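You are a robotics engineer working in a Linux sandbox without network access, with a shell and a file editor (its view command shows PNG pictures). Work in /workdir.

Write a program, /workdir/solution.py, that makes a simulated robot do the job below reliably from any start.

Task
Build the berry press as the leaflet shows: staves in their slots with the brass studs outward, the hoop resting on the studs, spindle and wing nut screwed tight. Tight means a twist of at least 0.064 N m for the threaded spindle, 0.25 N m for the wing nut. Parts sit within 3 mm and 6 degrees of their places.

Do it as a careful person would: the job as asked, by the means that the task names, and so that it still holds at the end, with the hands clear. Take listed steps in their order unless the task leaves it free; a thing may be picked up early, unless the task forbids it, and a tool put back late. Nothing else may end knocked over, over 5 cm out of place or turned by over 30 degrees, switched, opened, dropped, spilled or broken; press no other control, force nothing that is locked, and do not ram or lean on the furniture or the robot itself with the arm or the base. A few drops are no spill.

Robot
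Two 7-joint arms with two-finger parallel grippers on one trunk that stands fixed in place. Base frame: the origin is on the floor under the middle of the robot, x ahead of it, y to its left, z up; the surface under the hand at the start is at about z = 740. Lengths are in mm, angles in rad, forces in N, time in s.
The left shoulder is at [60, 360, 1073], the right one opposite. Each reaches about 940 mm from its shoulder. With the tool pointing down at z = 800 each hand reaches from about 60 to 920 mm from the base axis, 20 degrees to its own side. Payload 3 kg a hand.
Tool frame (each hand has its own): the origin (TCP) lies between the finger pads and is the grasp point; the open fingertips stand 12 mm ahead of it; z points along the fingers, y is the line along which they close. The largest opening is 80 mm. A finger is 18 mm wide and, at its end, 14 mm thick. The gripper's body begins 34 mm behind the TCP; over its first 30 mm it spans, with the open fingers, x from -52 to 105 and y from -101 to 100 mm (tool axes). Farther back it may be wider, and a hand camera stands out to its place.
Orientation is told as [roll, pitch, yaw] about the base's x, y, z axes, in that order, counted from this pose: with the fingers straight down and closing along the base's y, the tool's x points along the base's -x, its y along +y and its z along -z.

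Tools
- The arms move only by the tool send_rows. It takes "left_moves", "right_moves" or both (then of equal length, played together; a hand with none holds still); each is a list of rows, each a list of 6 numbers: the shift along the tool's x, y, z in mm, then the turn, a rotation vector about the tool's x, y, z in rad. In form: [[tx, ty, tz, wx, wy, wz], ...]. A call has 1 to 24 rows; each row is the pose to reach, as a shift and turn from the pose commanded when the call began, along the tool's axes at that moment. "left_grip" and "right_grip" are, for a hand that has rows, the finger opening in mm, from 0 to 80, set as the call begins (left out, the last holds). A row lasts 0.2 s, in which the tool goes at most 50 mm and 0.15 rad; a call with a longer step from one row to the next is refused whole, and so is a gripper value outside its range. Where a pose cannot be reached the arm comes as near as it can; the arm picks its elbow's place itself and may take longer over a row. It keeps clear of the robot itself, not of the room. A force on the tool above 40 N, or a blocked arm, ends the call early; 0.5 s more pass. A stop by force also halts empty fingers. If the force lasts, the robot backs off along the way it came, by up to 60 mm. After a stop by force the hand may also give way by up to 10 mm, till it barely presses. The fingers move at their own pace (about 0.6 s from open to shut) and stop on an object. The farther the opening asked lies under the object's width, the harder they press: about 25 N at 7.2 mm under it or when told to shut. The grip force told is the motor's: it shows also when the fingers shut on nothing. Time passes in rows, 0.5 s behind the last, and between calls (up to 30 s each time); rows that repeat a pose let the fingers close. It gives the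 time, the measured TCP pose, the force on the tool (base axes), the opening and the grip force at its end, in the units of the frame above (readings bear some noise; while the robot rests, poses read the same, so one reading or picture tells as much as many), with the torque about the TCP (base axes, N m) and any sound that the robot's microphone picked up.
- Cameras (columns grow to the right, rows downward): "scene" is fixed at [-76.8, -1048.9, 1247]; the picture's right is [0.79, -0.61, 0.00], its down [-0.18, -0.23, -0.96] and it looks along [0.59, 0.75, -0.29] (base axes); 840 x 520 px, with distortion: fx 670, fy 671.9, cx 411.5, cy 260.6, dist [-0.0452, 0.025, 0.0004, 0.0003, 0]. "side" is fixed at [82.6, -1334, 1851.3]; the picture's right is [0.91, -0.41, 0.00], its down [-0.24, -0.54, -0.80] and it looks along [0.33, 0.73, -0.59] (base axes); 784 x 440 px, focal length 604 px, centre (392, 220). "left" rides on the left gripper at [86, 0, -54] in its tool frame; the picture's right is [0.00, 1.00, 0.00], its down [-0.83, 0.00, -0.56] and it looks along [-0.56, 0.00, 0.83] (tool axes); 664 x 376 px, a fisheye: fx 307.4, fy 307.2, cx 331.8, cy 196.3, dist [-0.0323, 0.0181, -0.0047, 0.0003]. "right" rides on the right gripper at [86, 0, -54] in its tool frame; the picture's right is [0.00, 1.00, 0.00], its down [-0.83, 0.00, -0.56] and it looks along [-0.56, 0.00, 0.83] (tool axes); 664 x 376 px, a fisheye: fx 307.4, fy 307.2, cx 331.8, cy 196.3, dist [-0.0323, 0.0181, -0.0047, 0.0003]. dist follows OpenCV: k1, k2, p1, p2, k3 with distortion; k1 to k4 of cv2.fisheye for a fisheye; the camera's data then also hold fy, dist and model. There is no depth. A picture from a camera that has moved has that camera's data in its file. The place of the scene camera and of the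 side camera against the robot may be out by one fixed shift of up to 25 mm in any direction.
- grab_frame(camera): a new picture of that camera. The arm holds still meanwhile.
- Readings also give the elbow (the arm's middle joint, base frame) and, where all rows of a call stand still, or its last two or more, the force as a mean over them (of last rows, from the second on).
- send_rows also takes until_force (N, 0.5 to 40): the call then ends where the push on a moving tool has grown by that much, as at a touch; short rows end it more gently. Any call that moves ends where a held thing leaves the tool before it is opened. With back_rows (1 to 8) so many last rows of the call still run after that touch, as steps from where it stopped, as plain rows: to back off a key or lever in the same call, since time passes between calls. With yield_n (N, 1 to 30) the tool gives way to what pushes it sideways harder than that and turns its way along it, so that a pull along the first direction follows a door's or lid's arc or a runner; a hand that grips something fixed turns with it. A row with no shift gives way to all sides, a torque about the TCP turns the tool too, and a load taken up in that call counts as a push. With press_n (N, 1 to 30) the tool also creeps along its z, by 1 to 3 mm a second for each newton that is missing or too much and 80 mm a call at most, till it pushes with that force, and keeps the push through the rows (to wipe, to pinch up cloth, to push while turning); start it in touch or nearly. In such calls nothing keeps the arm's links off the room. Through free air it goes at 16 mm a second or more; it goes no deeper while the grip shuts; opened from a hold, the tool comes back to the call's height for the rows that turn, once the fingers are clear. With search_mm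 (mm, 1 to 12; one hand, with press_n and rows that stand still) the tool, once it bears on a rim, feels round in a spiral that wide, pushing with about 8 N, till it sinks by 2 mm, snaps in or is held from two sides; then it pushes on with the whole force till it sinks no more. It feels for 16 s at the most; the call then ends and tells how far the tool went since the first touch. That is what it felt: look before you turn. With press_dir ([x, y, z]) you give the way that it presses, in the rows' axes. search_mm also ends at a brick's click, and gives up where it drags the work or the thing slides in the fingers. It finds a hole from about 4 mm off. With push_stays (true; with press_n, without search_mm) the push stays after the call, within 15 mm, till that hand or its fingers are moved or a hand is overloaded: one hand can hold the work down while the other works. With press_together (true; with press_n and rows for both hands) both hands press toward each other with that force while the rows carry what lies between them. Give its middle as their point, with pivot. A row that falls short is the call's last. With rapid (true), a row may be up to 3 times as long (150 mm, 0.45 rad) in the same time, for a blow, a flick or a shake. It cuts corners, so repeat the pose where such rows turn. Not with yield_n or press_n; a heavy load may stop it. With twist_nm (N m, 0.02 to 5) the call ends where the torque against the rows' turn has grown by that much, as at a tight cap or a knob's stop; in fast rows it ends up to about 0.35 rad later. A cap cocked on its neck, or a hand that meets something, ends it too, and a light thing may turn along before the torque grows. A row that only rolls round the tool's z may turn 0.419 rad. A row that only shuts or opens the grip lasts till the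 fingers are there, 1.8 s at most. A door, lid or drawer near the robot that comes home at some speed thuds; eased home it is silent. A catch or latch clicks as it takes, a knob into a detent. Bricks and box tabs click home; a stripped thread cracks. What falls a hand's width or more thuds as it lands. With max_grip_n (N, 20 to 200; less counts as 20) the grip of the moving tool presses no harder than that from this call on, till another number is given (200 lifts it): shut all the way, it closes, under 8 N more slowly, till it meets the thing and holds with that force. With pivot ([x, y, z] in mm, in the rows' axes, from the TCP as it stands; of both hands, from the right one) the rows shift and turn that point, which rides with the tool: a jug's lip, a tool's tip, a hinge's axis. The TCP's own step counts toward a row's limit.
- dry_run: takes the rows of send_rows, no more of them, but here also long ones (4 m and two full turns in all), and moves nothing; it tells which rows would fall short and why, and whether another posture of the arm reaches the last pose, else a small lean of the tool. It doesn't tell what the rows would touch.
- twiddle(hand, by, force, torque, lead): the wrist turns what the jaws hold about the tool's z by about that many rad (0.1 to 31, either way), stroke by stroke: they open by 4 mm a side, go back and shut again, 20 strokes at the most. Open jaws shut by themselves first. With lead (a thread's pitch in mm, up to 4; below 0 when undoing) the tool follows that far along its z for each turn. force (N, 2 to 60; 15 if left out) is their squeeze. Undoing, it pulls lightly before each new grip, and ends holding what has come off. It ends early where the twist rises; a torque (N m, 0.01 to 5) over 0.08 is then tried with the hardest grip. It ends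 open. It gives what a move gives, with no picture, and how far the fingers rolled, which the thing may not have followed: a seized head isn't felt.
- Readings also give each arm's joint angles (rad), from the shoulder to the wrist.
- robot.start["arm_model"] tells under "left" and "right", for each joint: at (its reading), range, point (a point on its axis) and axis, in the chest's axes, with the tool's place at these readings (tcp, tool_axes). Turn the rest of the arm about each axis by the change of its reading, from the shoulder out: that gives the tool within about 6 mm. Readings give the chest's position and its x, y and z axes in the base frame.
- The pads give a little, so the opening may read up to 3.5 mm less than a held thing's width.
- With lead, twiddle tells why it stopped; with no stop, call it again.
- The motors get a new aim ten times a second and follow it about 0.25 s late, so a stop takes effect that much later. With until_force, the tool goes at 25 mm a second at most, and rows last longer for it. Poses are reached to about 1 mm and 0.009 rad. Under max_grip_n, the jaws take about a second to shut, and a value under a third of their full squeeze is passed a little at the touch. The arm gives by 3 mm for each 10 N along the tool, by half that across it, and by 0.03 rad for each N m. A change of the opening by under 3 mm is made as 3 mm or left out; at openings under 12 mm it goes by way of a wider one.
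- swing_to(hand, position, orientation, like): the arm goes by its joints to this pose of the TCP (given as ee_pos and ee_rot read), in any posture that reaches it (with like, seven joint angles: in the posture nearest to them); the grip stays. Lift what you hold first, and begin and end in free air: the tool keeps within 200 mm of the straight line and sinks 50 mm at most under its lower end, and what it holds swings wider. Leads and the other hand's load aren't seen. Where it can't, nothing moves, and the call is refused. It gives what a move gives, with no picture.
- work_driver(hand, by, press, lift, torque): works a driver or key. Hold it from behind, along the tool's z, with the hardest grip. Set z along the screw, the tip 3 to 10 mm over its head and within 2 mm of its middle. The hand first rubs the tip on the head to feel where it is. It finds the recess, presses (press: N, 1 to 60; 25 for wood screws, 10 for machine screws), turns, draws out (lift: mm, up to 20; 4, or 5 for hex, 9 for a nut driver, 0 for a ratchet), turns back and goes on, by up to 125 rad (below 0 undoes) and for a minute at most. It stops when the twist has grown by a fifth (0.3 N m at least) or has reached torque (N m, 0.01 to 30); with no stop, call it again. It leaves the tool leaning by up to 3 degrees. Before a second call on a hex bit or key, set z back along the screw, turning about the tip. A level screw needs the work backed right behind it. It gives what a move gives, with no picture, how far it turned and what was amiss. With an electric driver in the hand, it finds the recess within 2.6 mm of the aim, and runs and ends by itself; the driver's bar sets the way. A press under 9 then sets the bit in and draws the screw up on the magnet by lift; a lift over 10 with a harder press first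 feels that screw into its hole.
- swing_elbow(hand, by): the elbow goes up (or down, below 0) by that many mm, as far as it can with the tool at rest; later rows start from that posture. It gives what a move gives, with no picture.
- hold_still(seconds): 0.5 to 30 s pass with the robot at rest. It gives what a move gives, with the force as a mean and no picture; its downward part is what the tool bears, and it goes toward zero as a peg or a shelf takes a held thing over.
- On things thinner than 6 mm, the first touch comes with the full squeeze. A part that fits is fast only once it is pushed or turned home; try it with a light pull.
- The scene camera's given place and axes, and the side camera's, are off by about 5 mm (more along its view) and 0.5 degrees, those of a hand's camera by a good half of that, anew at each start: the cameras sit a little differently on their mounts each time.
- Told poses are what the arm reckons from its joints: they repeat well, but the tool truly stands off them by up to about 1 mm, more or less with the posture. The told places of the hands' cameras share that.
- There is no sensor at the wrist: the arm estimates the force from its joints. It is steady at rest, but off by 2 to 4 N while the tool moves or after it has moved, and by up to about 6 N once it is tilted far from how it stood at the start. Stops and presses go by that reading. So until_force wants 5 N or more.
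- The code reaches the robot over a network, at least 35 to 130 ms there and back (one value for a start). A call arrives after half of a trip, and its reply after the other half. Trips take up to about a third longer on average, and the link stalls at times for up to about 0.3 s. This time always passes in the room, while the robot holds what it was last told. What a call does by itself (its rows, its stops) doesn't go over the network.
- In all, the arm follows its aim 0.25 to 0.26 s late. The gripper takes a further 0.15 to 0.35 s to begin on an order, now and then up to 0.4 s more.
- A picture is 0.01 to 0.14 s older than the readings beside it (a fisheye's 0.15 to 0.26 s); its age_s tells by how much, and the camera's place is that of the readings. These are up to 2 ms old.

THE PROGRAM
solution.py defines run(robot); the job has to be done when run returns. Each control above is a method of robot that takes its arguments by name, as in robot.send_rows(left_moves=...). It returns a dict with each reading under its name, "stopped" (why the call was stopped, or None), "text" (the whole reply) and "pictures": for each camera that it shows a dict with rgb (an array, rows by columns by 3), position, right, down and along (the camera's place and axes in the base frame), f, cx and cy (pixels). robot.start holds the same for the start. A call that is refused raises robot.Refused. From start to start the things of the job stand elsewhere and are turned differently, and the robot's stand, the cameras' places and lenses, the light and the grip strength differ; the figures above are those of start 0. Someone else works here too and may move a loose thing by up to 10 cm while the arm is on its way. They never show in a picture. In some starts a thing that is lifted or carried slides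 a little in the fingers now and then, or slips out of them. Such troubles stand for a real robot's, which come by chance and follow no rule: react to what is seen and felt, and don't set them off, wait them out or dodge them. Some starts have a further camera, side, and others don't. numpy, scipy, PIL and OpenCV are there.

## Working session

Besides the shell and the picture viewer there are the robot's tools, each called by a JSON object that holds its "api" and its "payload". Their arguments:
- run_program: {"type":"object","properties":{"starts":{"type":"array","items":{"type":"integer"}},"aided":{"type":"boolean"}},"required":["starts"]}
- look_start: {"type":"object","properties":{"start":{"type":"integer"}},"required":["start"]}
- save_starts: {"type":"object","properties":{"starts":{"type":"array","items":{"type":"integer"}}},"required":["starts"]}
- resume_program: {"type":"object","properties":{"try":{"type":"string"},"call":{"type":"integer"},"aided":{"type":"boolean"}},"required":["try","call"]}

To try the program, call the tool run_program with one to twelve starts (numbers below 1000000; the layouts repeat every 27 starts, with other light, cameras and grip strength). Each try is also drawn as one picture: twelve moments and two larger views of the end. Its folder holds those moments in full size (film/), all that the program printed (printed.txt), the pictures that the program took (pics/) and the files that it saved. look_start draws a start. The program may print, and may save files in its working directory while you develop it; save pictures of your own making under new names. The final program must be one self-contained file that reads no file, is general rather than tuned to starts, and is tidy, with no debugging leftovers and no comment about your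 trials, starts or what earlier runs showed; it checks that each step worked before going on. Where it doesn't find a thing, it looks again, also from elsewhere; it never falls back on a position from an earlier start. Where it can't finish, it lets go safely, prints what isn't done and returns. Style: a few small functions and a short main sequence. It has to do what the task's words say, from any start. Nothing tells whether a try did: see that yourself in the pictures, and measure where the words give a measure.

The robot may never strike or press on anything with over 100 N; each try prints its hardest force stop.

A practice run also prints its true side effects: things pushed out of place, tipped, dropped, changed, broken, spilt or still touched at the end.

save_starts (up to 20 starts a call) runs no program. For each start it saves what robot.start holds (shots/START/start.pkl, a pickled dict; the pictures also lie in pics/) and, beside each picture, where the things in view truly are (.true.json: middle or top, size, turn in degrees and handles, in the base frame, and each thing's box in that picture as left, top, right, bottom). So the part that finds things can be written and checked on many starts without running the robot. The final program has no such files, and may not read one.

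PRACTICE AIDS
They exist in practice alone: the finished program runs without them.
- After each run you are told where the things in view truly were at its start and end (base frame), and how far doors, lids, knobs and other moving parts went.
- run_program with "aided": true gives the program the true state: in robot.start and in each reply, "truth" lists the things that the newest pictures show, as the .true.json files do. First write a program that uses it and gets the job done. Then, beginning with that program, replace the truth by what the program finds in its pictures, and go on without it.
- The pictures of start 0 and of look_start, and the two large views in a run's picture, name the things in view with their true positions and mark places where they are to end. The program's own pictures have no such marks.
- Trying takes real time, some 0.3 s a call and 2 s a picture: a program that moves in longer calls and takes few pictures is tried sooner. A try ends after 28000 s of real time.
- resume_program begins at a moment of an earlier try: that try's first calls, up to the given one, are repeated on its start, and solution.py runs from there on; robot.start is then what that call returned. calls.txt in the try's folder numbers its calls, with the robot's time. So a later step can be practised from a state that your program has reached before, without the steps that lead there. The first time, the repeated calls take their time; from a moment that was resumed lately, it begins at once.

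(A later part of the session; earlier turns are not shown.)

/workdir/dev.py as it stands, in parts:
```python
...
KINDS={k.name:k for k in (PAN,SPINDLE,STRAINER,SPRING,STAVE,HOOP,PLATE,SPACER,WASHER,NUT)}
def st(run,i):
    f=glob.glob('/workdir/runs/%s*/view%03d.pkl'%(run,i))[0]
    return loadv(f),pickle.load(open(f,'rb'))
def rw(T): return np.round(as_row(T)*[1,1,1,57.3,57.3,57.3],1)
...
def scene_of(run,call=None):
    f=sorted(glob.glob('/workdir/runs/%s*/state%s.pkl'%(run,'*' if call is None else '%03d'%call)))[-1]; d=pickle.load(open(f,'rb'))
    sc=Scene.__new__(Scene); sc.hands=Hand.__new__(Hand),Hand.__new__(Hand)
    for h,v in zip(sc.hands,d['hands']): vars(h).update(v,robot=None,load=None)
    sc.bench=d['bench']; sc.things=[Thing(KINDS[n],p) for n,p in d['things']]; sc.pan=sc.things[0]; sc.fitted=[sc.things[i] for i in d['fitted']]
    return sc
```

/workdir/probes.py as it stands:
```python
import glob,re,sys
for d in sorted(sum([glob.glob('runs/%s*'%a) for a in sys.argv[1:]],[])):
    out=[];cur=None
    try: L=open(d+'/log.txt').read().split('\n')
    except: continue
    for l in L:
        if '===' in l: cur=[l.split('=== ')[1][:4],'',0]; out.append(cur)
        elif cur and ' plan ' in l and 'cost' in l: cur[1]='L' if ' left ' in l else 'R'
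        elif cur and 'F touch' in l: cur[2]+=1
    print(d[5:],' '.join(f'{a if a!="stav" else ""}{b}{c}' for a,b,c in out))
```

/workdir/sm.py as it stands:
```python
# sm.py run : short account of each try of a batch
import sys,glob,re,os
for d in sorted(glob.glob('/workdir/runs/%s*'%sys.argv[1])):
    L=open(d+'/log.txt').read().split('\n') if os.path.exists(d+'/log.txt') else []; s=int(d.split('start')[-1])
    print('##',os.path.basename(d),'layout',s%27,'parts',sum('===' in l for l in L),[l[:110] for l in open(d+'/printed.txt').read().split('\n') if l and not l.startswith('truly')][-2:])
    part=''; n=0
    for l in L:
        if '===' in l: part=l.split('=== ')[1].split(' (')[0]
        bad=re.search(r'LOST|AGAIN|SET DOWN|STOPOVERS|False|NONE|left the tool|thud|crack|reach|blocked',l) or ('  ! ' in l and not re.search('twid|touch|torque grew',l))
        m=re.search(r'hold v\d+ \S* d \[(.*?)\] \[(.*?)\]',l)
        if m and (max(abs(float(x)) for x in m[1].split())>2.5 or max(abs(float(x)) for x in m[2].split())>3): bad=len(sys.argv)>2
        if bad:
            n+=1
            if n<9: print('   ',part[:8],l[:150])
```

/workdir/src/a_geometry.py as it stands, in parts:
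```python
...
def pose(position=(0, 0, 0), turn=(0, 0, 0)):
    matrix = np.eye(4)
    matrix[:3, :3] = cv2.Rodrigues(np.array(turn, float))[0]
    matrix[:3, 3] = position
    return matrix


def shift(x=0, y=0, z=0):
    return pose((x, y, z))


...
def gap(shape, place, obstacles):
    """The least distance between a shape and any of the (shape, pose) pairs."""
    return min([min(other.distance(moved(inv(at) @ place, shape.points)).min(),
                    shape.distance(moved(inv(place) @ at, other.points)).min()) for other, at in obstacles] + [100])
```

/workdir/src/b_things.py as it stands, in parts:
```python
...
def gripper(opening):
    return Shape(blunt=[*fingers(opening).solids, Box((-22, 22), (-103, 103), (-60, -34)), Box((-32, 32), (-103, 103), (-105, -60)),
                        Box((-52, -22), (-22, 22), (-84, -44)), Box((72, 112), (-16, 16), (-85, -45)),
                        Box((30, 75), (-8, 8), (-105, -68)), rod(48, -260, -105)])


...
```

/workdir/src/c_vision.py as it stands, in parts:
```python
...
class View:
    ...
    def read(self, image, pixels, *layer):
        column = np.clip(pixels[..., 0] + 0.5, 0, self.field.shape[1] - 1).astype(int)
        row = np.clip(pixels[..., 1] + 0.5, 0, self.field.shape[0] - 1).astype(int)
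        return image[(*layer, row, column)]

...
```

```bash
cd /workdir && python3 sm.py 035 | head -150; python3 probes.py 035 | tail -20
```

```text
## 035_start135 layout 0 parts 19 []
    stave [303 600s]   lowered False height 33.2
    stave [312 617s]   SET DOWN [ 611.5  157.   750.9   -0.    -0.  -178.2]
    stave [491 912s]   ! send l the held thing left the tool [604.4, 312.5, 1003.8] [-0.4, 0.6, 1.8] 0.0 
    stave [492 913s]   LOST
    stave [496 917s]   follow v88 stave False 0.25 [608.6 312.4 750.8] tilt 0 d [-0.  0.  0.  0.  0.  0.]
    stave [499 919s]   FOUND AGAIN stave [622.5 310.4 903.6  -0.   -0.2 179.9]
    stave [503 923s]   follow v90 stave False 0.24 [622.5 310.4 903.6] tilt 0 d [ 0.  0.  0. -0. -0. -0.]
    stave [507 928s]   FOUND AGAIN stave [632.  309.6 903.3  -0.   -0.2 179.5]
## 035_start137 layout 2 parts 11 ['Not finished: no hand can get at the stave. Still to fit: stave, stave, stave, hoop, pressure plate, spacer, s']
    stave [167 401s]   follow v31 stave False 0.27 [683.  262.5 750.5] tilt 0 d [ 0. -0.  0.  0.  0.  0.]
    stave [171 405s]   follow v32 stave False 0.32 [683.  262.5 750.5] tilt 0 d [ 0. -0.  0.  0.  0.  0.]
    stave [175 409s]   FOUND AGAIN stave [660.1 256.5 755.6  -5.3   0.5 173.6]
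    stave [206 486s]   follow v39 stave False 0.31 [684.1 210.5 750.5] tilt 0 d [0. 0. 0. 0. 0. 0.]
    stave [210 490s]   follow v40 stave False 0.39 [684.1 210.5 750.5] tilt 0 d [0. 0. 0. 0. 0. 0.]
    stave [214 494s]   FOUND AGAIN stave [649.3 206.2 750.3   0.    0.   -8.9]
    stave [250 575s]   follow v48 stave False 0.38 [622.  313.3 750.5] tilt 0 d [-0.  0.  0.  0.  0.  0.]
    stave [254 579s]   follow v49 stave False 0.38 [622.  313.3 750.5] tilt 0 d [-0.  0.  0.  0.  0.  0.]
## 035_start141 layout 6 parts 0 ['Not finished: the spring is nowhere to be seen. Still to fit: spindle, strainer disc, spring, stave, stave, st']
## 035_start142 layout 7 parts 10 ['Not finished: the pan is nowhere to be seen. Still to fit: stave, stave, stave, stave, hoop, pressure plate, s']
    stave [442 790s]   lowered False height 29.7
    stave [450 804s]   SET DOWN [692.6 164.7 750.3   0.    0.  179.8]
## 035_start143 layout 8 parts 19 []
## 035_start144 layout 9 parts 19 []
## 035_start146 layout 11 parts 1 ['Not finished: no hand can get at the spindle. Still to fit: spindle, strainer disc, spring, stave, stave, stav']
    spindle [84 164s]   ! send r the held thing left the tool [669.7, -103.7, 1018.2] [-0.7, -0.5, 1.7] 0.0 {'heard': 'thud'}
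    spindle [85 165s]   LOST
    spindle [89 170s]   follow v19 spindle False 0.23 [ 842.9 -416.5  749.7] tilt 0 d [0. 0. 0. 0. 0. 0.]
    spindle [93 176s]   follow v20 spindle False 0.37 [ 668.  -106.1  863.9] tilt 0 d [ 0.  0.  0. -0.  0.  0.]
    spindle [122 262s]   FOUND AGAIN spindle [986.1  97.  745.7 -71.2  68.1  71.2]
    spindle [122 262s] plan spindle NONE
    spindle [122 262s]   STOPOVERS 0 None cpu 4
    spindle [122 262s] plan spindle NONE
## 035_start148 layout 13 parts 19 []
## 035_start151 layout 16 parts 5 ['Not finished: no hand can get at the stave. Still to fit: stave, stave, stave, stave, stave, stave, stave, sta']
    spring [140 359s]   ! send r the held thing left the tool [918.1, -302.8, 1021.0] [0.1, -0.6, 1.5] 0.0 {'heard': 'thud'}
    spring [141 360s]   LOST
    spring [146 368s]   follow v27 spring False 0.04 [ 909.9 -303.5  752.2] tilt 90 d [ 0.  0. -0. -0.  0.  0.]
    spring [149 371s]   follow v28 spring False 0.06 [ 909.6 -303.5 1016.8] tilt 90 d [ 0. -0.  0.  0.  0.  0.]
    spring [157 380s]   FOUND AGAIN spring [ 775.4 -314.2  762.2    8.4   89.7   -8.4]
    stave [216 480s]   ! send r the held thing left the tool [616.7, 161.3, 973.0] [-0.1, -0.3, 1.6] 0.0 
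    stave [217 481s]   LOST
    stave [222 490s]   follow v41 stave False 0.29 [617.8 161.2 751.6] tilt 0 d [ 0.  0.  0.  0.  0. -0.]
## 035_start154 layout 19 parts 19 []
    wing nut [547 994s]   ! send l F passed its limit at 40 N (the readings are from after the stop) (han [564.6, -316.8, 972.4] [-2.0, 0.6, 0.6] 55.8 
## 035_start155 layout 20 parts 19 []
## 035_start161 layout 26 parts 0 ['Not finished: the spring is nowhere to be seen. Still to fit: spindle, strainer disc, spring, stave, stave, st']
035_start135 spinR0 straR0 spriR0 R0 R3 R8 L0 L0 R1 R0 L0 L0 L0 hoopL0 presR0 spacR0 spacR0 washR0 wingR0
035_start137 spinR0 straR0 spriR0 L0 L0 L0 R0 L0 L2 L0 L4
035_start141 
035_start142 spinR0 straR0 spriR0 R0 R3 R0 L0 L0 L2 L0
035_start143 spinR1 straR0 spriR0 R1 R0 R2 L0 L0 R0 R0 R0 L0 L0 hoopL0 presR0 spacR0 spacR0 washR1 wingR0
035_start144 spinR0 straR0 spriR0 R0 R1 R0 L0 L0 R0 R0 L2 L0 L0 hoopL0 presR1 spacR0 spacR1 washR0 wingR1
035_start146 spinR0
035_start148 spinR0 straR0 spriR0 L0 R0 L1 L0 L0 L0 L0 L0 L0 L0 hoopL0 presR0 spacR0 spacR1 washR0 wingL0
035_start151 spinR0 straR0 spriR0 L0 R0
035_start154 spinR0 straR0 spriR0 L0 R0 L0 L0 L0 L0 L0 L0 L0 L0 hoopL0 presR0 spacR0 spacR0 washR0 wingL0
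035_start155 spinR0 straR0 spriR0 L0 L0 L0 L0 L0 L1 L0 L2 L0 L0 hoopL0 presR0 spacR0 spacR0 washR0 wingL0
035_start161 
```

```bash
cd /workdir && cat sm.py; grep -n "" runs/035_start137/log.txt | sed -n 1,400p | cut -c1-190 | grep -v "steer miss" | sed -n 14,150p
```

```text
# sm.py run : short account of each try of a batch
import sys,glob,re,os
for d in sorted(glob.glob('/workdir/runs/%s*'%sys.argv[1])):
    L=open(d+'/log.txt').read().split('\n') if os.path.exists(d+'/log.txt') else []; s=int(d.split('start')[-1])
    print('##',os.path.basename(d),'layout',s%27,'parts',sum('===' in l for l in L),[l[:110] for l in open(d+'/printed.txt').read().split('\n') if l and not l.startswith('truly')][-2:])
    part=''; n=0
    for l in L:
        if '===' in l: part=l.split('=== ')[1].split(' (')[0]
        bad=re.search(r'LOST|AGAIN|SET DOWN|STOPOVERS|False|NONE|left the tool|thud|crack|reach|blocked',l) or ('  ! ' in l and not re.search('twid|touch|torque grew',l))
        m=re.search(r'hold v\d+ \S* d \[(.*?)\] \[(.*?)\]',l)
        if m and (max(abs(float(x)) for x in m[1].split())>2.5 or max(abs(float(x)) for x in m[2].split())>3): bad=len(sys.argv)>2
        if bad:
            n+=1
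            if n<9: print('   ',part[:8],l[:150])
14:[36 92s]   search v9 hoop 0.63 0.61 [800.7 265.3 749.2   0.    0.    0.7]
15:[36 92s] plan pan left cost 0.4 at [828.  11. 739.] lean 0.00>0.00 wound -0.6>-0.5
16:[43 106s]   took, opening 4.2 off [ 0.2  0.  -0.2  0.  -0.1  0. ]
17:[49 117s] pan [637.1  38.4 738.9   0.    0.    2.7]
18:[61 132s] calibrated left [-0.2  0.1 -0.   0.1  0.1 -0. ] pan [636.9  38.4 738.9   0.    0.    2.7]
19:[66 142s]   follow v15 pan True 0.97 [637.9  37.8 740.5] tilt 0 d [ 0.9 -0.7  1.7  0.   0.  -0.2]
20:[74 152s] calibrated right [-0.2  0.6 -0.2  0.3  0.1 -0. ] pan [637.3  38.2 739.9   0.    0.    2.6]
21:[74 152s] === spindle (cpu 43 wall 336)
22:[74 152s] plan spindle right cost 1.3 at [ 862. -359.  751.] lean 0.25>0.25 wound -0.3>-0.0
23:[78 158s]   follow v18 spindle True 0.76 [ 861.  -358.5  750.4] tilt 0 d [-0.8  0.5 -0.2  0.   0.  -0. ]
24:[81 163s]   took, opening 11.6 off [-0.2  0.  -0.1 -0.   0.  -0. ]
25:[85 168s]   hold v19 0.77/0.75/0.77 d [ 0.9 -0.1 -0.4] [ 0.1  0.6 -0. ]
26:[89 175s]   hold v20 0.71/0.71/0.59 d [-0.   0.1  0.1] [-0.  0.  0.]
27:[89 175s]   lowest 0.0 of 4.1
29:[92 180s]   lowered True height 1.3
30:[96 185s]   INSPECT v21 True 0.97/0.67
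32:[106 259s]   ! twid r  [637.4, 37.9, 918.4] [-2.6, 1.2, 0.9] 19.6 {'fingers rolled': 18.151, 'strokes': 7}
33:[107 303s]   ! twid r the twist at the wrist rose to the torque asked for [637.3, 38.0, 915.7] [-0.8, 1.1, 1.8] 19.4 {'fingers rolled': 6.789, 'strokes': 5}
34:[111 306s]   INSPECT v22 True 0.97/0.84
35:[111 306s] === strainer disc (cpu 46 wall 582)
36:[111 306s] plan strainer disc right cost 2.1 at [ 837. -150.  750.] lean 0.80>0.80 wound 0.8>0.3
37:[115 312s]   follow v23 strainer disc True 0.82/0.86 [ 833.3 -149.1  749.9] tilt 0 d [-3.8  1.2 -0.1  0.   0.   0.9]
38:[118 317s]   took, opening 20.2 off [-0.1  0.  -0.4 -0.   0.1 -0. ]
39:[122 323s]   hold v24 0.75/0.76/0.76 d [-0.2  0.1  0.2] [0.2 0.1 0.2]
40:[122 323s]   lowest 49.4 of 157.1
42:[125 334s]   lowered True height 49.1
43:[129 339s]   INSPECT v25 True 0.97/0.87
44:[129 339s] === spring (cpu 49 wall 652)
45:[129 339s] plan spring right cost 4.5 at [ 737. -473.  752.] lean 0.77>0.80 wound -1.8>1.0
46:[134 350s]   follow v26 spring True 0.45 [ 738.4 -473.5  750.9] tilt 90 d [ 0.6 -1.6 -0.3 -0.8  0.   0. ]
47:[137 354s]   took, opening 20.7 off [-0.7 -0.  -0.1 -0.  -0.  -0. ]
48:[142 364s]   hold v27  d [-0. -0. -0.] [-0. -0. -0.]
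49:[146 368s]   hold v28  d [0. 0. 0.] [-0. -0. -0.]
50:[146 368s]   lowest 41.2 of 135.1
52:[154 383s]   lowered True height 40.6
53:[158 388s]   INSPECT v29 True 0.96/0.78
54:[158 388s] === stave (cpu 50 wall 743)
55:[158 388s] plan stave left cost 2.7 at [681. 367. 751.] lean 0.27>0.27 wound 0.8>-1.6
56:[163 396s]   follow v30 stave True 0.73 [667.1 360.5 750.3] tilt 0 d [14.   5.7 -0.2  0.   0.  -6.1]
57:[163 396s] plan stave left cost 2.7 at [683. 263. 751.] lean 0.27>0.27 wound 1.1>-1.6
58:[167 401s]   follow v31 stave False 0.27 [683.  262.5 750.5] tilt 0 d [ 0. -0.  0.  0.  0.  0.]
59:[171 405s]   follow v32 stave False 0.32 [683.  262.5 750.5] tilt 0 d [ 0. -0.  0.  0.  0.  0.]
60:[175 409s]   search v33 stave 0.55 0.78 [660.1 256.5 755.6  -5.3   0.5 173.6]
61:[175 409s]   FOUND AGAIN stave [660.1 256.5 755.6  -5.3   0.5 173.6]
62:[175 409s] plan stave left cost 1.6 at [660. 257. 756.] lean 0.33>0.27 wound 0.9>-1.6
63:[179 442s]   follow v34 stave True 0.50 [655.9 257.4 754.7] tilt 4 d [ 4.4 -0.4 -0.7 -0.   0.   0.4]
64:[182 446s]   took, opening 24.1 off [-0.2  0.  -0.   0.   0.   0. ]
65:[187 455s]   hold v35 0.43/0.57/0.71 d [-0.5 -0.8  4.8] [ 0.6  3.3 -0.1]
66:[187 455s]   follow v35 pan True 0.97 [637.3  38.4 738.4] tilt 0 d [-0.2  0.5 -1.3  0.   0.   0.1]
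67:[191 464s]   hold v36 0.73/0.61/0.66 d [ 1.  -0.1 -0.3] [ 0.1  0.7 -0. ]
68:[191 464s]   lowest 0.0 of 18.2
70:[197 472s]   hold v37 0.70/0.63/0.70 d [ 0.3 -0.1 -0.2] [ 0.1  0.1 -0. ]
71:[197 472s]   lowered True height 0.7
72:[201 477s]   INSPECT v38 True 0.97/0.75
73:[201 477s] === stave (cpu 93 wall 916)
74:[201 477s] plan stave left cost 2.7 at [684. 211. 751.] lean 0.27>0.27 wound 1.2>-0.6
75:[206 486s]   follow v39 stave False 0.31 [684.1 210.5 750.5] tilt 0 d [0. 0. 0. 0. 0. 0.]
76:[210 490s]   follow v40 stave False 0.39 [684.1 210.5 750.5] tilt 0 d [0. 0. 0. 0. 0. 0.]
77:[214 494s]   search v41 stave 0.56 0.68 [649.3 206.2 750.3   0.    0.   -8.9]
78:[214 494s]   FOUND AGAIN stave [649.3 206.2 750.3   0.    0.   -8.9]
79:[214 494s] plan stave left cost 2.4 at [621. 365. 751.] lean 0.27>0.27 wound 0.8>-0.6
80:[218 528s]   follow v42 stave True 0.62 [606.9 366.2 750.6] tilt 0 d [14.  -1.2  0.1  0.   0.  -6.4]
81:[218 528s] plan stave left cost 1.4 at [607. 366. 751.] lean 0.27>0.27 wound 0.6>-0.6
82:[221 530s]   follow v43 stave True 0.69 [606.9 366.6 750.5] tilt 0 d [ 0.  -0.4 -0.1  0.   0.  -0.2]
83:[224 535s]   took, opening 24.5 off [-0.1  0.  -0.7  0.   0.2  0. ]
84:[228 541s]   hold v44 0.68/0.51/0.67 d [-0.1  0.8 -0.1] [-0.3  0.1  0. ]
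85:[228 541s]   follow v44 pan True 0.95 [636.3  38.8 738.1] tilt 0 d [-0.7  0.7 -0.9  0.   0.   0. ]
86:[232 550s]   hold v45 0.70/0.51/0.70 d [ 0.6 -0.  -0.1] [0.  0.7 0. ]
87:[232 550s]   follow v45 pan True 0.92 [636.9  38.5 739.2] tilt 0 d [ 0.5 -0.3  1.1  0.   0.  -0. ]
88:[232 550s]   lowest 0.0 of 18.2
90:[242 564s]   hold v46 0.57/0.54/0.60 d [ 0.1 -0.2 -0.2] [ 0.1  0.1 -0. ]
91:[242 564s]   lowered True height 0.9
92:[246 568s]   INSPECT v47 True 0.95/0.80
93:[246 568s] === stave (cpu 129 wall 1104)
94:[246 568s] plan stave left cost 2.8 at [622. 313. 751.] lean 0.27>0.27 wound 1.0>1.2
95:[250 575s]   follow v48 stave False 0.38 [622.  313.3 750.5] tilt 0 d [-0.  0.  0.  0.  0.  0.]
96:[254 579s]   follow v49 stave False 0.38 [622.  313.3 750.5] tilt 0 d [-0.  0.  0.  0.  0.  0.]
97:[258 582s]   search v50 stave 0.61 0.72 [600.5 314.4 759.1   0.    0.   -3.2]
98:[258 582s]   FOUND AGAIN stave [600.5 314.4 759.1   0.    0.   -3.2]
99:[258 582s] plan stave left cost 2.5 at [601. 314. 759.] lean 0.27>0.27 wound -2.3>1.2
100:[263 620s]   follow v51 stave False 0.45 [600.5 314.4 759.1] tilt 0 d [0. 0. 0. 0. 0. 0.]
101:[268 629s]   follow v52 stave True 0.70 [601.9 314.8 760.5] tilt 0 d [ 1.4  0.5  1.4  0.   0.  -1.4]
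102:[268 629s]   FOUND AGAIN stave [601.9 314.8 760.5   0.    0.   -4.7]
103:[268 629s] plan stave left cost 2.5 at [602. 315. 761.] lean 0.27>0.27 wound -2.4>1.2
104:[273 638s]   follow v53 stave False 0.42 [601.9 314.8 760.5] tilt 0 d [ 0.  0.  0.  0.  0. -0.]
105:[278 647s]   follow v54 stave True 0.69 [601.3 314.6 761.2] tilt 0 d [-0.6 -0.2  0.7  0.   0.  -0.5]
106:[278 647s]   FOUND AGAIN stave [601.3 314.6 761.2   0.    0.   -5.2]
107:[278 647s] plan stave left cost 2.5 at [601. 315. 761.] lean 0.27>0.27 wound -2.4>1.2
108:[283 655s]   follow v55 stave False 0.43 [601.3 314.6 761.2] tilt 0 d [ 0.  0.  0.  0.  0. -0.]
109:[293 701s]   search v57 stave 0.41 0.54 [840.9  61.8 762.9 -69.2 -70.7  49.7]
110:[298 739s]   search v58 stave 0.50 0.57 [751.1 104.  774.7 -81.3  86.6 -65. ]
111:[301 771s]   search v59 stave 0.50 0.61 [680.8 110.2 752.9 -66.1  63.8 -81.8]
112:[305 805s]   search v60 stave 0.50 0.68 [774.3 100.7 752.   52.3 -68.1 -74.2]
113:[305 805s]   FOUND AGAIN stave [774.3 100.7 752.   52.3 -68.1 -74.2]
114:[305 805s] plan stave left cost 2.6 at [623. 261. 751.] lean 0.27>0.27 wound 1.1>1.2
115:[309 839s]   follow v61 stave False 0.28 [623.  261.3 750.5] tilt 0 d [ 0. -0.  0.  0.  0.  0.]
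116:[323 918s]   search v64 stave 0.57 0.79 [603.6 314.9 750.4  -1.2  -0.3 176.2]
117:[323 918s]   FOUND AGAIN stave [603.6 314.9 750.4  -1.2  -0.3 176.2]
118:[323 918s] plan stave left cost 0.7 at [604. 315. 750.] lean 0.28>0.27 wound 0.8>1.2
119:[327 952s]   follow v65 stave True 0.65 [602.8 314.8 750.5] tilt 1 d [ 0.8  0.2  0.2  0.   0.  -0.9]
120:[330 956s]   took, opening 24.5 off [-0.6  0.   0.3  0.   0.1  0. ]
121:[334 962s]   hold v66 0.70/0.56/0.69 d [-0.3 -0.1 -0.1] [ 0.3 -0.2 -0. ]
122:[338 971s]   hold v67 0.65/0.51/0.65 d [ 0.6  0.  -0.2] [-0.1  0.4  0.1]
123:[338 971s]   lowest 0.0 of 18.2
125:[348 985s]   hold v68 0.58/0.47/0.59 d [ 0.6  0.  -0.1] [0.  0.6 0. ]
126:[348 985s]   lowered True height 1.3
127:[352 990s]   INSPECT v69 True 0.94/0.82
128:[352 990s] === stave (cpu 482 wall 1886)
129:[352 990s] plan stave right cost 2.9 at [624. 209. 751.] lean 0.27>0.27 wound -1.7>-0.2
130:[357 1000s]   follow v70 stave False 0.36 [624.1 209.3 750.5] tilt 0 d [0. 0. 0. 0. 0. 0.]
131:[362 1009s]   follow v71 stave False 0.40 [624.1 209.3 750.5] tilt 0 d [0. 0. 0. 0. 0. 0.]
132:[366 1013s]   search v72 stave 0.57 0.74 [594.  210.  751.5  -1.7   0.8 173.2]
133:[366 1013s]   FOUND AGAIN stave [594.  210.  751.5  -1.7   0.8 173.2]
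134:[366 1013s] plan stave right cost 0.9 at [594. 210. 751.] lean 0.29>0.27 wound -1.9>-0.2
135:[371 1052s]   follow v73 stave True 0.66 [593.3 209.9 752. ] tilt 1 d [ 0.7  0.2  0.5 -0.   0.   0.5]
136:[374 1057s]   took, opening 24.1 off [-0.2  0.   0.9  0.  -0.1  0. ]
137:[378 1062s]   hold v74 0.62/0.53/0.62 d [-0.   0.4  0.4] [-0.1  0.1 -0. ]
138:[382 1072s]   hold v75 0.58/0.54/0.58 d [-0.2  0.1 -0.1] [-0.1 -0.1  0. ]
139:[382 1072s]   lowest 0.0 of 18.2
141:[387 1079s]   hold v76 0.60/0.51/0.61 d [ 0.2 -0.  -0.1] [ 0.   0.2 -0. ]
142:[387 1079s]   lowered True height 1.4
143:[391 1083s]   INSPECT v77 True 0.94/0.80
144:[391 1083s] === stave (cpu 522 wall 2060)
145:[391 1083s] plan stave left cost 3.8 at [649. 206. 750.] lean 0.00>0.00 wound 0.9>0.4
146:[396 1092s]   follow v78 stave False 0.47 [649.3 206.2 750.3] tilt 0 d [0. 0. 0. 0. 0. 0.]
147:[400 1096s]   follow v79 stave True 0.55 [655.6 204.7 750.6] tilt 0 d [ 6.5 -0.5  0.3  0.   0.  -0.1]
148:[400 1096s]   FOUND AGAIN stave [655.6 204.7 750.6   0.    0.   -9. ]
149:[400 1096s] plan stave left cost 2.4 at [656. 205. 751.] lean 0.00>0.00 wound 0.9>0.4
150:[404 1100s]   follow v80 stave True 0.52 [654.1 204.8 752. ] tilt 0 d [-1.6 -0.1  1.4  0.   0.   2.8]
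151:[407 1105s]   took, opening 24.3 off [-0.6  0.  -0.6  0.  -0.3  0. ]
152:[411 1110s]   hold v81 0.69/0.70/0.73 d [ 1.6 -0.3  0.5] [ 0.1  0.5 -0.1]
153:[411 1110s]   follow v81 pan True 0.96 [636.4  38.8 739. ] tilt 0 d [-1.1  0.5 -0.8  0.   0.   0.2]
154:[415 1120s]   hold v82 0.55/0.49/0.75 d [-0.3 -0.4  2.9] [ 0.2  3.  -0.1]
155:[415 1120s]   lowest 0.0 of 18.2
157:[424 1132s]   hold v83 0.73/0.74/0.70 d [-0.  -0.1 -0. ] [-0.2 -0.1 -0. ]
158:[424 1132s]   lowered True height 1.7
159:[428 1136s]   INSPECT v84 True 0.93/0.66
```

View /workdir/runs/035_start137/film.png

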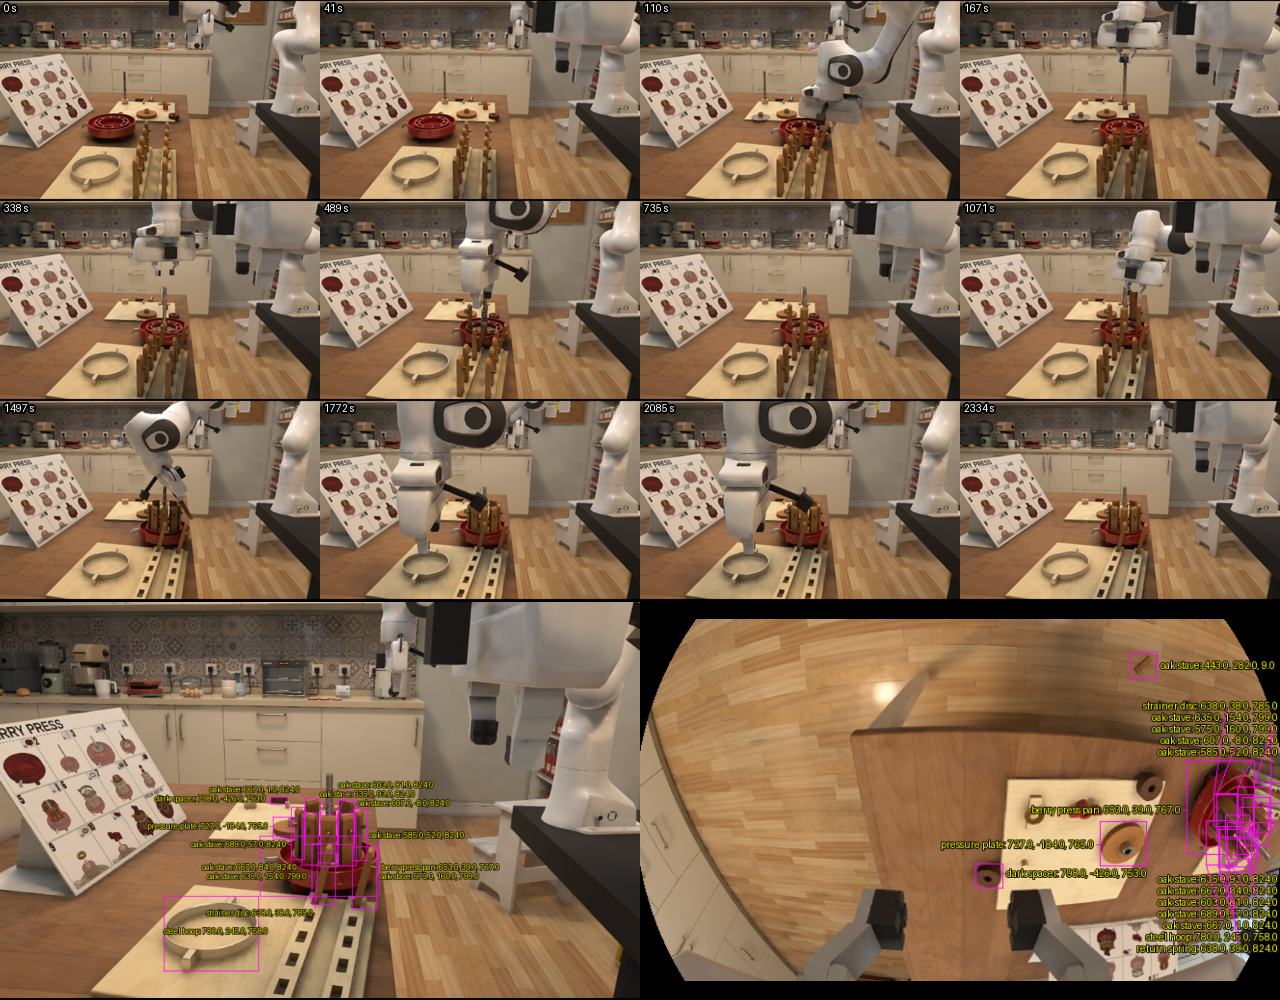

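```bash
cd /workdir && ls runs/035_start137/film/ && sed -n 34,52p runs/035_start137/calls.txt | cut -c1-200; cat dev.py | head -70
```

```text
00_0s.png
01_41s.png
02_110s.png
03_167s.png
04_338s.png
05_489s.png
06_735s.png
07_1071s.png
08_1497s.png
09_1772s.png
10_2085s.png
11_2334s.png
34 90.7 s send_rows
35 91.7 s hold_still
36 91.8 s grab_frame
37 97.1 s send_rows
38 100.7 s send_rows
39 101.8 s hold_still
40 101.9 s grab_frame
41 102.9 s send_rows
42 104.9 s send_rows
43 106.1 s send_rows
44 110.1 s send_rows
45 111.8 s send_rows
46 112.8 s send_rows
47 115.8 s send_rows
48 116.9 s hold_still
49 117.0 s grab_frame
50 118.2 s send_rows
51 120.5 s send_rows
52 121.5 s hold_still
import glob,pickle,json,time,sys
exec(open('/workdir/src/a_geometry.py').read())
import os
for _f in ('b_things','c_vision','d_hand','e_scene','f_plan','g_work'):
    if os.path.exists(f'/workdir/src/{_f}.py'): exec(compile(open(f'/workdir/src/{_f}.py').read(),_f,'exec'))
np.set_printoptions(precision=3,suppress=True,linewidth=170)
def toolof(rep,side):
    T=np.eye(4); T[:3,:3]=Rotation.from_euler('xyz',rep[side+'_ee_rot']).as_matrix()@np.diag([-1.,1,-1]); T[:3,3]=rep[side+'_ee_pos']; return T
def camof(p):
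    T=np.eye(4); u,_,vt=np.linalg.svd(np.array([p['right'],p['down'],p['along']],float).T); T[:3,:3]=u@vt; T[:3,3]=p['position']; return T
def overlay(v,things,size=500,half=None,label=None,rgb=None):
    uv=np.vstack([v.pixels(moved(inv(v.camera)@T,v.visible(s,inv(v.camera)@T)[:,0])) for s,T in things]+[np.zeros((0,2))])
    if not len(uv): uv=np.array([[332.,188]])
    c=(uv.min(0)+uv.max(0))/2; half=half or max((uv.max(0)-uv.min(0)).max()/2+12,25); sc=size/2/half
    M=np.array([[-sc,0,size/2+sc*c[0]],[0,-sc,size/2+sc*c[1]]])
    im=cv2.warpAffine(topic(v),M,(size,size),flags=cv2.INTER_CUBIC)
    for p in uv@M[:,:2].T+M[:,2]: cv2.circle(im,(int(p[0]*16),int(p[1]*16)),14,(0,255,0),-1,cv2.LINE_AA,4)
    if label: cv2.putText(im,label,(4,16),0,.5,(0,0,0),3); cv2.putText(im,label,(4,16),0,.5,(0,255,255),1)
    return im
def topic(v): return (np.clip(v.light*1.7,0,1)**(1/2.2)*255).astype(np.uint8)[:,:,::-1].copy()
def sheet(ims,out='v/a.png',n=3):
    ims=list(ims)
    while len(ims)%n: ims.append(ims[0]*0)
    cv2.imwrite(out,np.vstack([np.hstack(ims[i:i+n]) for i in range(0,len(ims),n)]))
def loadv(f,mount=None):
    d=pickle.load(open(f,'rb')); p=d['picture']; p['rgb']=cv2.imdecode(p['rgb'],1)
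    v=View(p,d['tool'],d['opening'],d['mount'] if mount is None else mount,d.get('tint',np.ones(3))); v.pic=p; v.mount=d['mount']; return v
def truth(s):
    T={}
    for f in glob.glob(f'/workdir/shots/{s%27}/pics/*.true.json'):
        for t in json.load(open(f))['things']: T[(t['name'],tuple(t['centre']))]=t
    return list(T.values())
RUNS={55:'runs/015_start55',**{s:f'runs/016_start{s}' for s in (57,60,61,70,73)}}
def refv(s,i):
    M={(a,b):m for a,b,m in pickle.load(open('/workdir/G.pkl','rb'))[1]}
    return loadv(RUNS[s]+'/view%03d.pkl'%i,M[(s,4 if i<10 else 15)])
def ortho(v,x0,x1,y0,y1,z,res=.5,grid=50):
    X,Y=np.meshgrid(np.arange(x1,x0,-res),np.arange(y1,y0,-res),indexing='ij'); P=np.stack([X,Y,X*0+z],-1)
    uv=v.pixels(moved(inv(v.camera),P)).astype(np.float32); im=cv2.remap(topic(v),uv,None,cv2.INTER_CUBIC)
    for x in range(x0//grid*grid,x1,grid):
        r=int((x1-x)/res); cv2.putText(im,str(x),(0,r),0,.45,(255,255,0),1)
        for y in range(y0//grid*grid,y1,grid): cv2.drawMarker(im,(int((y1-y)/res),r),(255,255,0),0,7)
    for y in range(y0//grid*grid,y1,grid): cv2.putText(im,str(y),(int((y1-y)/res),12),0,.45,(255,255,0),1)
    return im
KINDS={k.name:k for k in (PAN,SPINDLE,STRAINER,SPRING,STAVE,HOOP,PLATE,SPACER,WASHER,NUT)}
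def st(run,i):
    f=glob.glob('/workdir/runs/%s*/view%03d.pkl'%(run,i))[0]
    return loadv(f),pickle.load(open(f,'rb'))
def rw(T): return np.round(as_row(T)*[1,1,1,57.3,57.3,57.3],1)
def fitsof(run):
    f=open(glob.glob('/workdir/runs/%s*/fits.pkl'%run)[0],'rb'); fits=[]
    while True:
        try: fits.append(pickle.load(f))
        except EOFError: return fits
def scene_of(run,call=None):
    f=sorted(glob.glob('/workdir/runs/%s*/state%s.pkl'%(run,'*' if call is None else '%03d'%call)))[-1]; d=pickle.load(open(f,'rb'))
    sc=Scene.__new__(Scene); sc.hands=Hand.__new__(Hand),Hand.__new__(Hand)
    for h,v in zip(sc.hands,d['hands']): vars(h).update(v,robot=None,load=None)
    sc.bench=d['bench']; sc.things=[Thing(KINDS[n],p) for n,p in d['things']]; sc.pan=sc.things[0]; sc.fitted=[sc.things[i] for i in d['fitted']]
    return sc
```

```bash
cd /workdir && cat > t30.py <<'E'
exec(open('dev.py').read())
v,d=st('035_start137',10)
print(rw(v.tool), rw(d['bench']))
sc=scene_of('035_start137',74)
things=[(KINDS[n].shape,p) for n,p,f in d['things'] if p is not None and n!='pan']
pan=d['things'][0][1]
tool=v.tool@shift(z=50)
way=sc.pan.place[:3,3]-pan[:3,3]
for s in np.linspace(0,1,11): print(round(s,1), round(gap(gripper(4),pose(way*s*(1,1,0))@tool,things),1))
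E
python3 t30.py; python3 -c "
import cv2,numpy as np
a=[cv2.imread('/workdir/runs/035_start137/film/'+f) for f in ('02_110s.png','03_167s.png')]
print(a[0].shape); cv2.imwrite('/workdir/v/a.png',np.hstack([x[150:520,100:640] for x in a]))"
```

```text
[744.2  37.2 842.6 144.7 106.9   0.4] [749.5  -1.2 740.5   0.    0.    1.2]
0.0 53.8
0.1 45.7
0.2 29.5
0.3 10.5
0.4 -7.9
0.5 -8.8
0.6 2.0
0.7 -7.9
0.8 -12.6
0.9 -1.1
1.0 14.8
(400, 640, 3)
```

View /workdir/v/a.png

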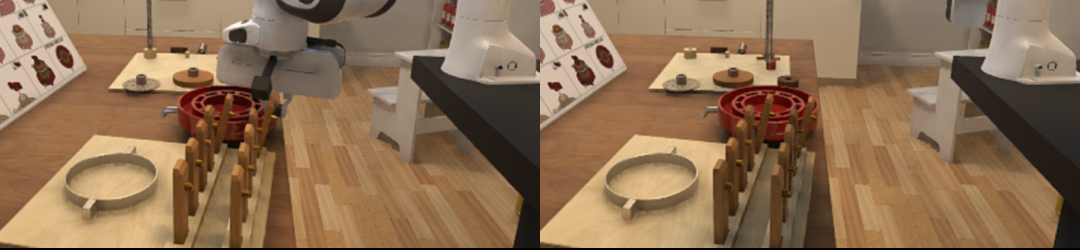

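```bash
cd /workdir && grep -v "steer miss" runs/035_start146/log.txt | cut -c1-190 | sed -n 20,70p; echo; grep -v "steer miss" runs/035_start151/log.txt | cut -c1-190 | sed -n 40,130p
```

```text
[75 151s] calibrated right [-0.1  0.3 -0.2  0.2  0.1 -0. ] pan [633.3 -43.6 739.7   0.    0.  164.8]
[75 151s] === spindle (cpu 46 wall 331)
[75 151s] plan spindle right cost 1.3 at [ 844. -418.  750.] lean 0.25>0.25 wound 0.2>0.2
[79 156s]   follow v18 spindle True 0.68 [ 842.9 -416.5  749.7] tilt 0 d [-0.7  1.5  0.   0.   0.  -0. ]
[82 161s]   took, opening 11.6 off [ 2.   0.  -1.2  0.  -0.2 -0. ]
[84 164s]   ! send r the held thing left the tool [669.7, -103.7, 1018.2] [-0.7, -0.5, 1.7] 0.0 {'heard': 'thud'}
[84 164s]   lowered True height 94.9
[85 165s]   LOST
[89 170s]   follow v19 spindle False 0.23 [ 842.9 -416.5  749.7] tilt 0 d [0. 0. 0. 0. 0. 0.]
[93 176s]   follow v20 spindle False 0.37 [ 668.  -106.1  863.9] tilt 0 d [ 0.  0.  0. -0.  0.  0.]
[105 206s]   search v23 spindle 0.38 0.57 [ 758.3 -136.6  745.6  -90.2   52.9   90.2]
[114 232s]   search v25 spindle 0.43 0.50 [949.  258.1 740.    0.4 -10.4   2.8]
[118 245s]   search v26 spindle 0.49 0.58 [993.9  99.7 745.4 -72.1  67.4  72.1]
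[122 262s]   search v27 spindle 0.52 0.62 [986.1  97.  745.7 -71.2  68.1  71.2]
[122 262s]   FOUND AGAIN spindle [986.1  97.  745.7 -71.2  68.1  71.2]
[122 262s] plan spindle NONE
[122 262s]   STOPOVERS 0 None cpu 4
[122 262s] plan spindle NONE
[126 282s]   follow v28 spindle False 0.47/0.54 [986.1  97.  745.7] tilt 90 d [ 0. -0. -0. -0.  0. -0.]
[130 285s]   search v29 spindle 0.51 0.66 [991.4  99.7 747.  -66.7  74.8  81.7]
[134 298s]   search v30 spindle 0.51 0.68 [987.8  97.  745.7 -71.9  67.6  71.9]
[134 298s]   FOUND AGAIN spindle [987.8  97.  745.7 -71.9  67.6  71.9]
[134 298s] plan spindle NONE
[134 298s]   STOPOVERS 0 None cpu 4
[134 298s] plan spindle NONE
[138 317s]   follow v31 spindle True 0.60/0.54 [985.1  99.7 745.6] tilt 90 d [ 0.2  2.5  2.9  3.   0.  -0. ]
[138 317s]   FOUND AGAIN spindle [985.1  99.7 745.6 -69.7  69.   69.7]
[138 317s] plan spindle NONE
[138 317s]   STOPOVERS 0 None cpu 5
[138 317s] plan spindle NONE
[141 324s]   follow v32 spindle True 0.57/0.62 [985.3  99.8 745.4] tilt 90 d [ 0.2 -0.2  0.  -3.6 -0.   0. ]
[141 324s]   FOUND AGAIN spindle [985.3  99.8 745.4 -72.3  67.3  72.3]
[141 324s] plan spindle NONE
[141 324s]   STOPOVERS 0 None cpu 4
[141 324s] plan spindle NONE
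[144 330s]   follow v33 spindle True 0.62/0.71 [992.8 100.4 745.4] tilt 89 d [-0.  -7.5  0.  -0.5 -0.7  0. ]
[144 330s]   FOUND AGAIN spindle [992.8 100.4 745.4 -72.1  66.6  73. ]
[144 330s] plan spindle NONE
[144 330s]   STOPOVERS 0 None cpu 4
[144 330s] plan spindle NONE
[147 336s]   follow v34 spindle False 0.47/0.46 [992.8 100.4 745.4] tilt 89 d [ 0.  0. -0. -0.  0. -0.]
[151 340s]   search v35 spindle 0.51 0.75 [992.3 100.2 746.2 -72.2  67.4  72.2]
[155 354s]   search v36 spindle 0.51 0.68 [987.7 100.3 746.  -71.9  67.5  71.9]
[155 354s]   FOUND AGAIN spindle [987.7 100.3 746.  -71.9  67.5  71.9]

[124 328s]   lowest 48.6 of 157.1
[128 340s]   lowered True height 48.8
[132 345s]   INSPECT v25 True 0.97/0.83
[132 345s] === spring (cpu 57 wall 665)
[132 345s] plan spring right cost 14.6 at [ 919. -304.  752.] lean 0.52>1.05 wound 2.3>1.3
[136 352s]   follow v26 spring True 0.29 [ 909.9 -303.5  752.2] tilt 90 d [-0.1  0.4 -9.5 -3.1  0.   0. ]
[139 357s]   took, opening 20.8 off [-0.5 -0.  -0.1 -0.  -0.1 -0. ]
[140 359s]   ! send r the held thing left the tool [918.1, -302.8, 1021.0] [0.1, -0.6, 1.5] 0.0 {'heard': 'thud'}
[140 359s]   lowered True height 193.3
[141 360s]   LOST
[146 368s]   follow v27 spring False 0.04 [ 909.9 -303.5  752.2] tilt 90 d [ 0.  0. -0. -0.  0.  0.]
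[149 371s]   follow v28 spring False 0.06 [ 909.6 -303.5 1016.8] tilt 90 d [ 0. -0.  0.  0.  0.  0.]
[153 374s]   search v29 spring 0.52 0.52 [ 828.9 -324.3  761.9 -121.5   11.8  121.5]
[157 380s]   search v30 spring 0.52 0.65 [ 775.4 -314.2  762.2    8.4   89.7   -8.4]
[157 380s]   FOUND AGAIN spring [ 775.4 -314.2  762.2    8.4   89.7   -8.4]
[157 380s] plan spring right cost 6.6 at [ 775. -314.  762.] lean 0.52>1.05 wound 1.7>1.3
[162 392s]   follow v31 spring True 0.37 [ 774.9 -311.9  762.7] tilt 90 d [-0.5  2.2 -0.9  1.3 -0.  -0. ]
[165 397s]   took, opening 20.8 off [ 0.1 -0.  -0.  -0.   0.  -0. ]
[169 404s]   hold v32  d [-0.  0. -0.] [ 0. -0. -0.]
[173 408s]   hold v33  d [0. 0. 0.] [ 0. -0.  0.]
[173 408s]   lowest 6.7 of 135.1
[177 419s]   lowered True height 7.1
[181 424s]   INSPECT v34 True 0.98/0.71
[181 424s] === stave (cpu 65 wall 808)
[181 424s] plan stave left cost 2.8 at [683. 368. 751.] lean 0.27>0.27 wound 0.8>1.8
[186 433s]   follow v35 stave True 0.78 [677.1 369.5 751.4] tilt 0 d [ 6.  -1.4  0.5  0.   0.   0.2]
[189 438s]   took, opening 24.3 off [-1.   0.  -0.5  0.  -0.2 -0. ]
[193 443s]   hold v36 0.70/0.56/0.68 d [0.2 0.6 0.3] [-0.2  0.2  0. ]
[197 452s]   hold v37 0.73/0.57/0.73 d [-0.8 -0.   0.2] [ 0.  -0.5 -0.1]
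[197 452s]   lowest 0.0 of 18.2
[203 460s]   hold v38 0.66/0.49/0.65 d [ 0.7  0.  -0.1] [ 0.   0.6 -0. ]
[203 460s]   lowered True height 1.1
[207 464s]   INSPECT v39 True 0.98/0.82
[207 464s] === stave (cpu 68 wall 897)
[207 464s] plan stave right cost 2.7 at [622. 160. 751.] lean 0.27>0.27 wound -1.7>0.4
[212 475s]   follow v40 stave True 0.76 [617.8 161.2 751.6] tilt 0 d [ 4.6 -0.8  0.7  0.   0.   0.2]
[215 479s]   took, opening 24.3 off [ 0.6  0.   0.   0.  -0.1  0. ]
[216 480s]   ! send r the held thing left the tool [616.7, 161.3, 973.0] [-0.1, -0.3, 1.6] 0.0 
[216 480s]   lowered True height 106.3
[217 481s]   LOST
[222 490s]   follow v41 stave False 0.29 [617.8 161.2 751.6] tilt 0 d [ 0.  0.  0.  0.  0. -0.]
[225 492s]   follow v42 stave False 0.16 [618.1 161.3 879.8] tilt 0 d [ 0.  0.  0. -0. -0. -0.]
[229 496s]   search v43 stave 0.43 0.86 [680.1 162.2 756.    5.7  83.6  -6.3]
[233 528s]   search v44 stave 0.44 0.70 [675.  163.1 756.2   7.8  83.4  -8.7]
[233 528s]   FOUND AGAIN stave [675.  163.1 756.2   7.8  83.4  -8.7]
[233 528s] plan stave NONE
[233 528s]   STOPOVERS 0 None cpu 4
[233 528s] plan stave NONE
[237 561s]   follow v45 stave True 0.56/0.56 [681.2 161.7 755.9] tilt 84 d [ 0.9 -0.3  6.3 -0.9 -0.   0.1]
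[237 561s]   FOUND AGAIN stave [681.2 161.7 755.9   7.1  83.5  -7.9]
[237 561s] plan stave NONE
[237 561s]   STOPOVERS 0 None cpu 4
[237 561s] plan stave NONE
[240 567s]   follow v46 stave True 0.59/0.48 [681.4 161.8 756. ] tilt 84 d [-0.1  0.2  0.2 -0.4  0.   0. ]
[240 567s]   FOUND AGAIN stave [681.4 161.8 756.    6.8  83.5  -7.6]
[240 567s] plan stave NONE
[240 567s]   STOPOVERS 0 None cpu 4
[240 567s] plan stave NONE
[243 573s]   follow v47 stave True 0.57/0.48 [681.6 161.9 756. ] tilt 84 d [-0.   0.2  0.1  0.6  0.  -0.1]
[243 573s]   FOUND AGAIN stave [681.6 161.9 756.    7.2  83.5  -8.1]
[243 573s] plan stave NONE
[243 573s]   STOPOVERS 0 None cpu 4
[243 573s] plan stave NONE
[246 579s]   follow v48 stave True 0.53/0.44 [681.5 161.7 756. ] tilt 84 d [ 0.  -0.2 -0.1 -0.3  0.   0. ]
[246 579s]   FOUND AGAIN stave [681.5 161.7 756.    7.   83.5  -7.9]
[246 579s] plan stave NONE
[246 579s]   STOPOVERS 0 None cpu 4
[246 579s] plan stave NONE
[249 586s]   follow v49 stave False 0.49/0.47 [681.5 161.7 756. ] tilt 84 d [ 0.  0.  0.  0.  0. -0.]
[253 589s]   search v50 stave 0.47 0.67 [696.7 158.6 750.2  -2.3   2.2  -7.2]
[257 623s]   search v51 stave 0.49 0.79 [684.4 161.2 755.8   7.7  83.4  -8.6]
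[261 656s]   search v52 stave 0.43 0.70 [681.8 161.8 758.4   2.8   3.  170.7]
[265 690s]   search v53 stave 0.53 0.84 [704.4 157.6 756.4   7.8  83.4  -8.7]
[265 690s]   FOUND AGAIN stave [704.4 157.6 756.4   7.8  83.4  -8.7]
```

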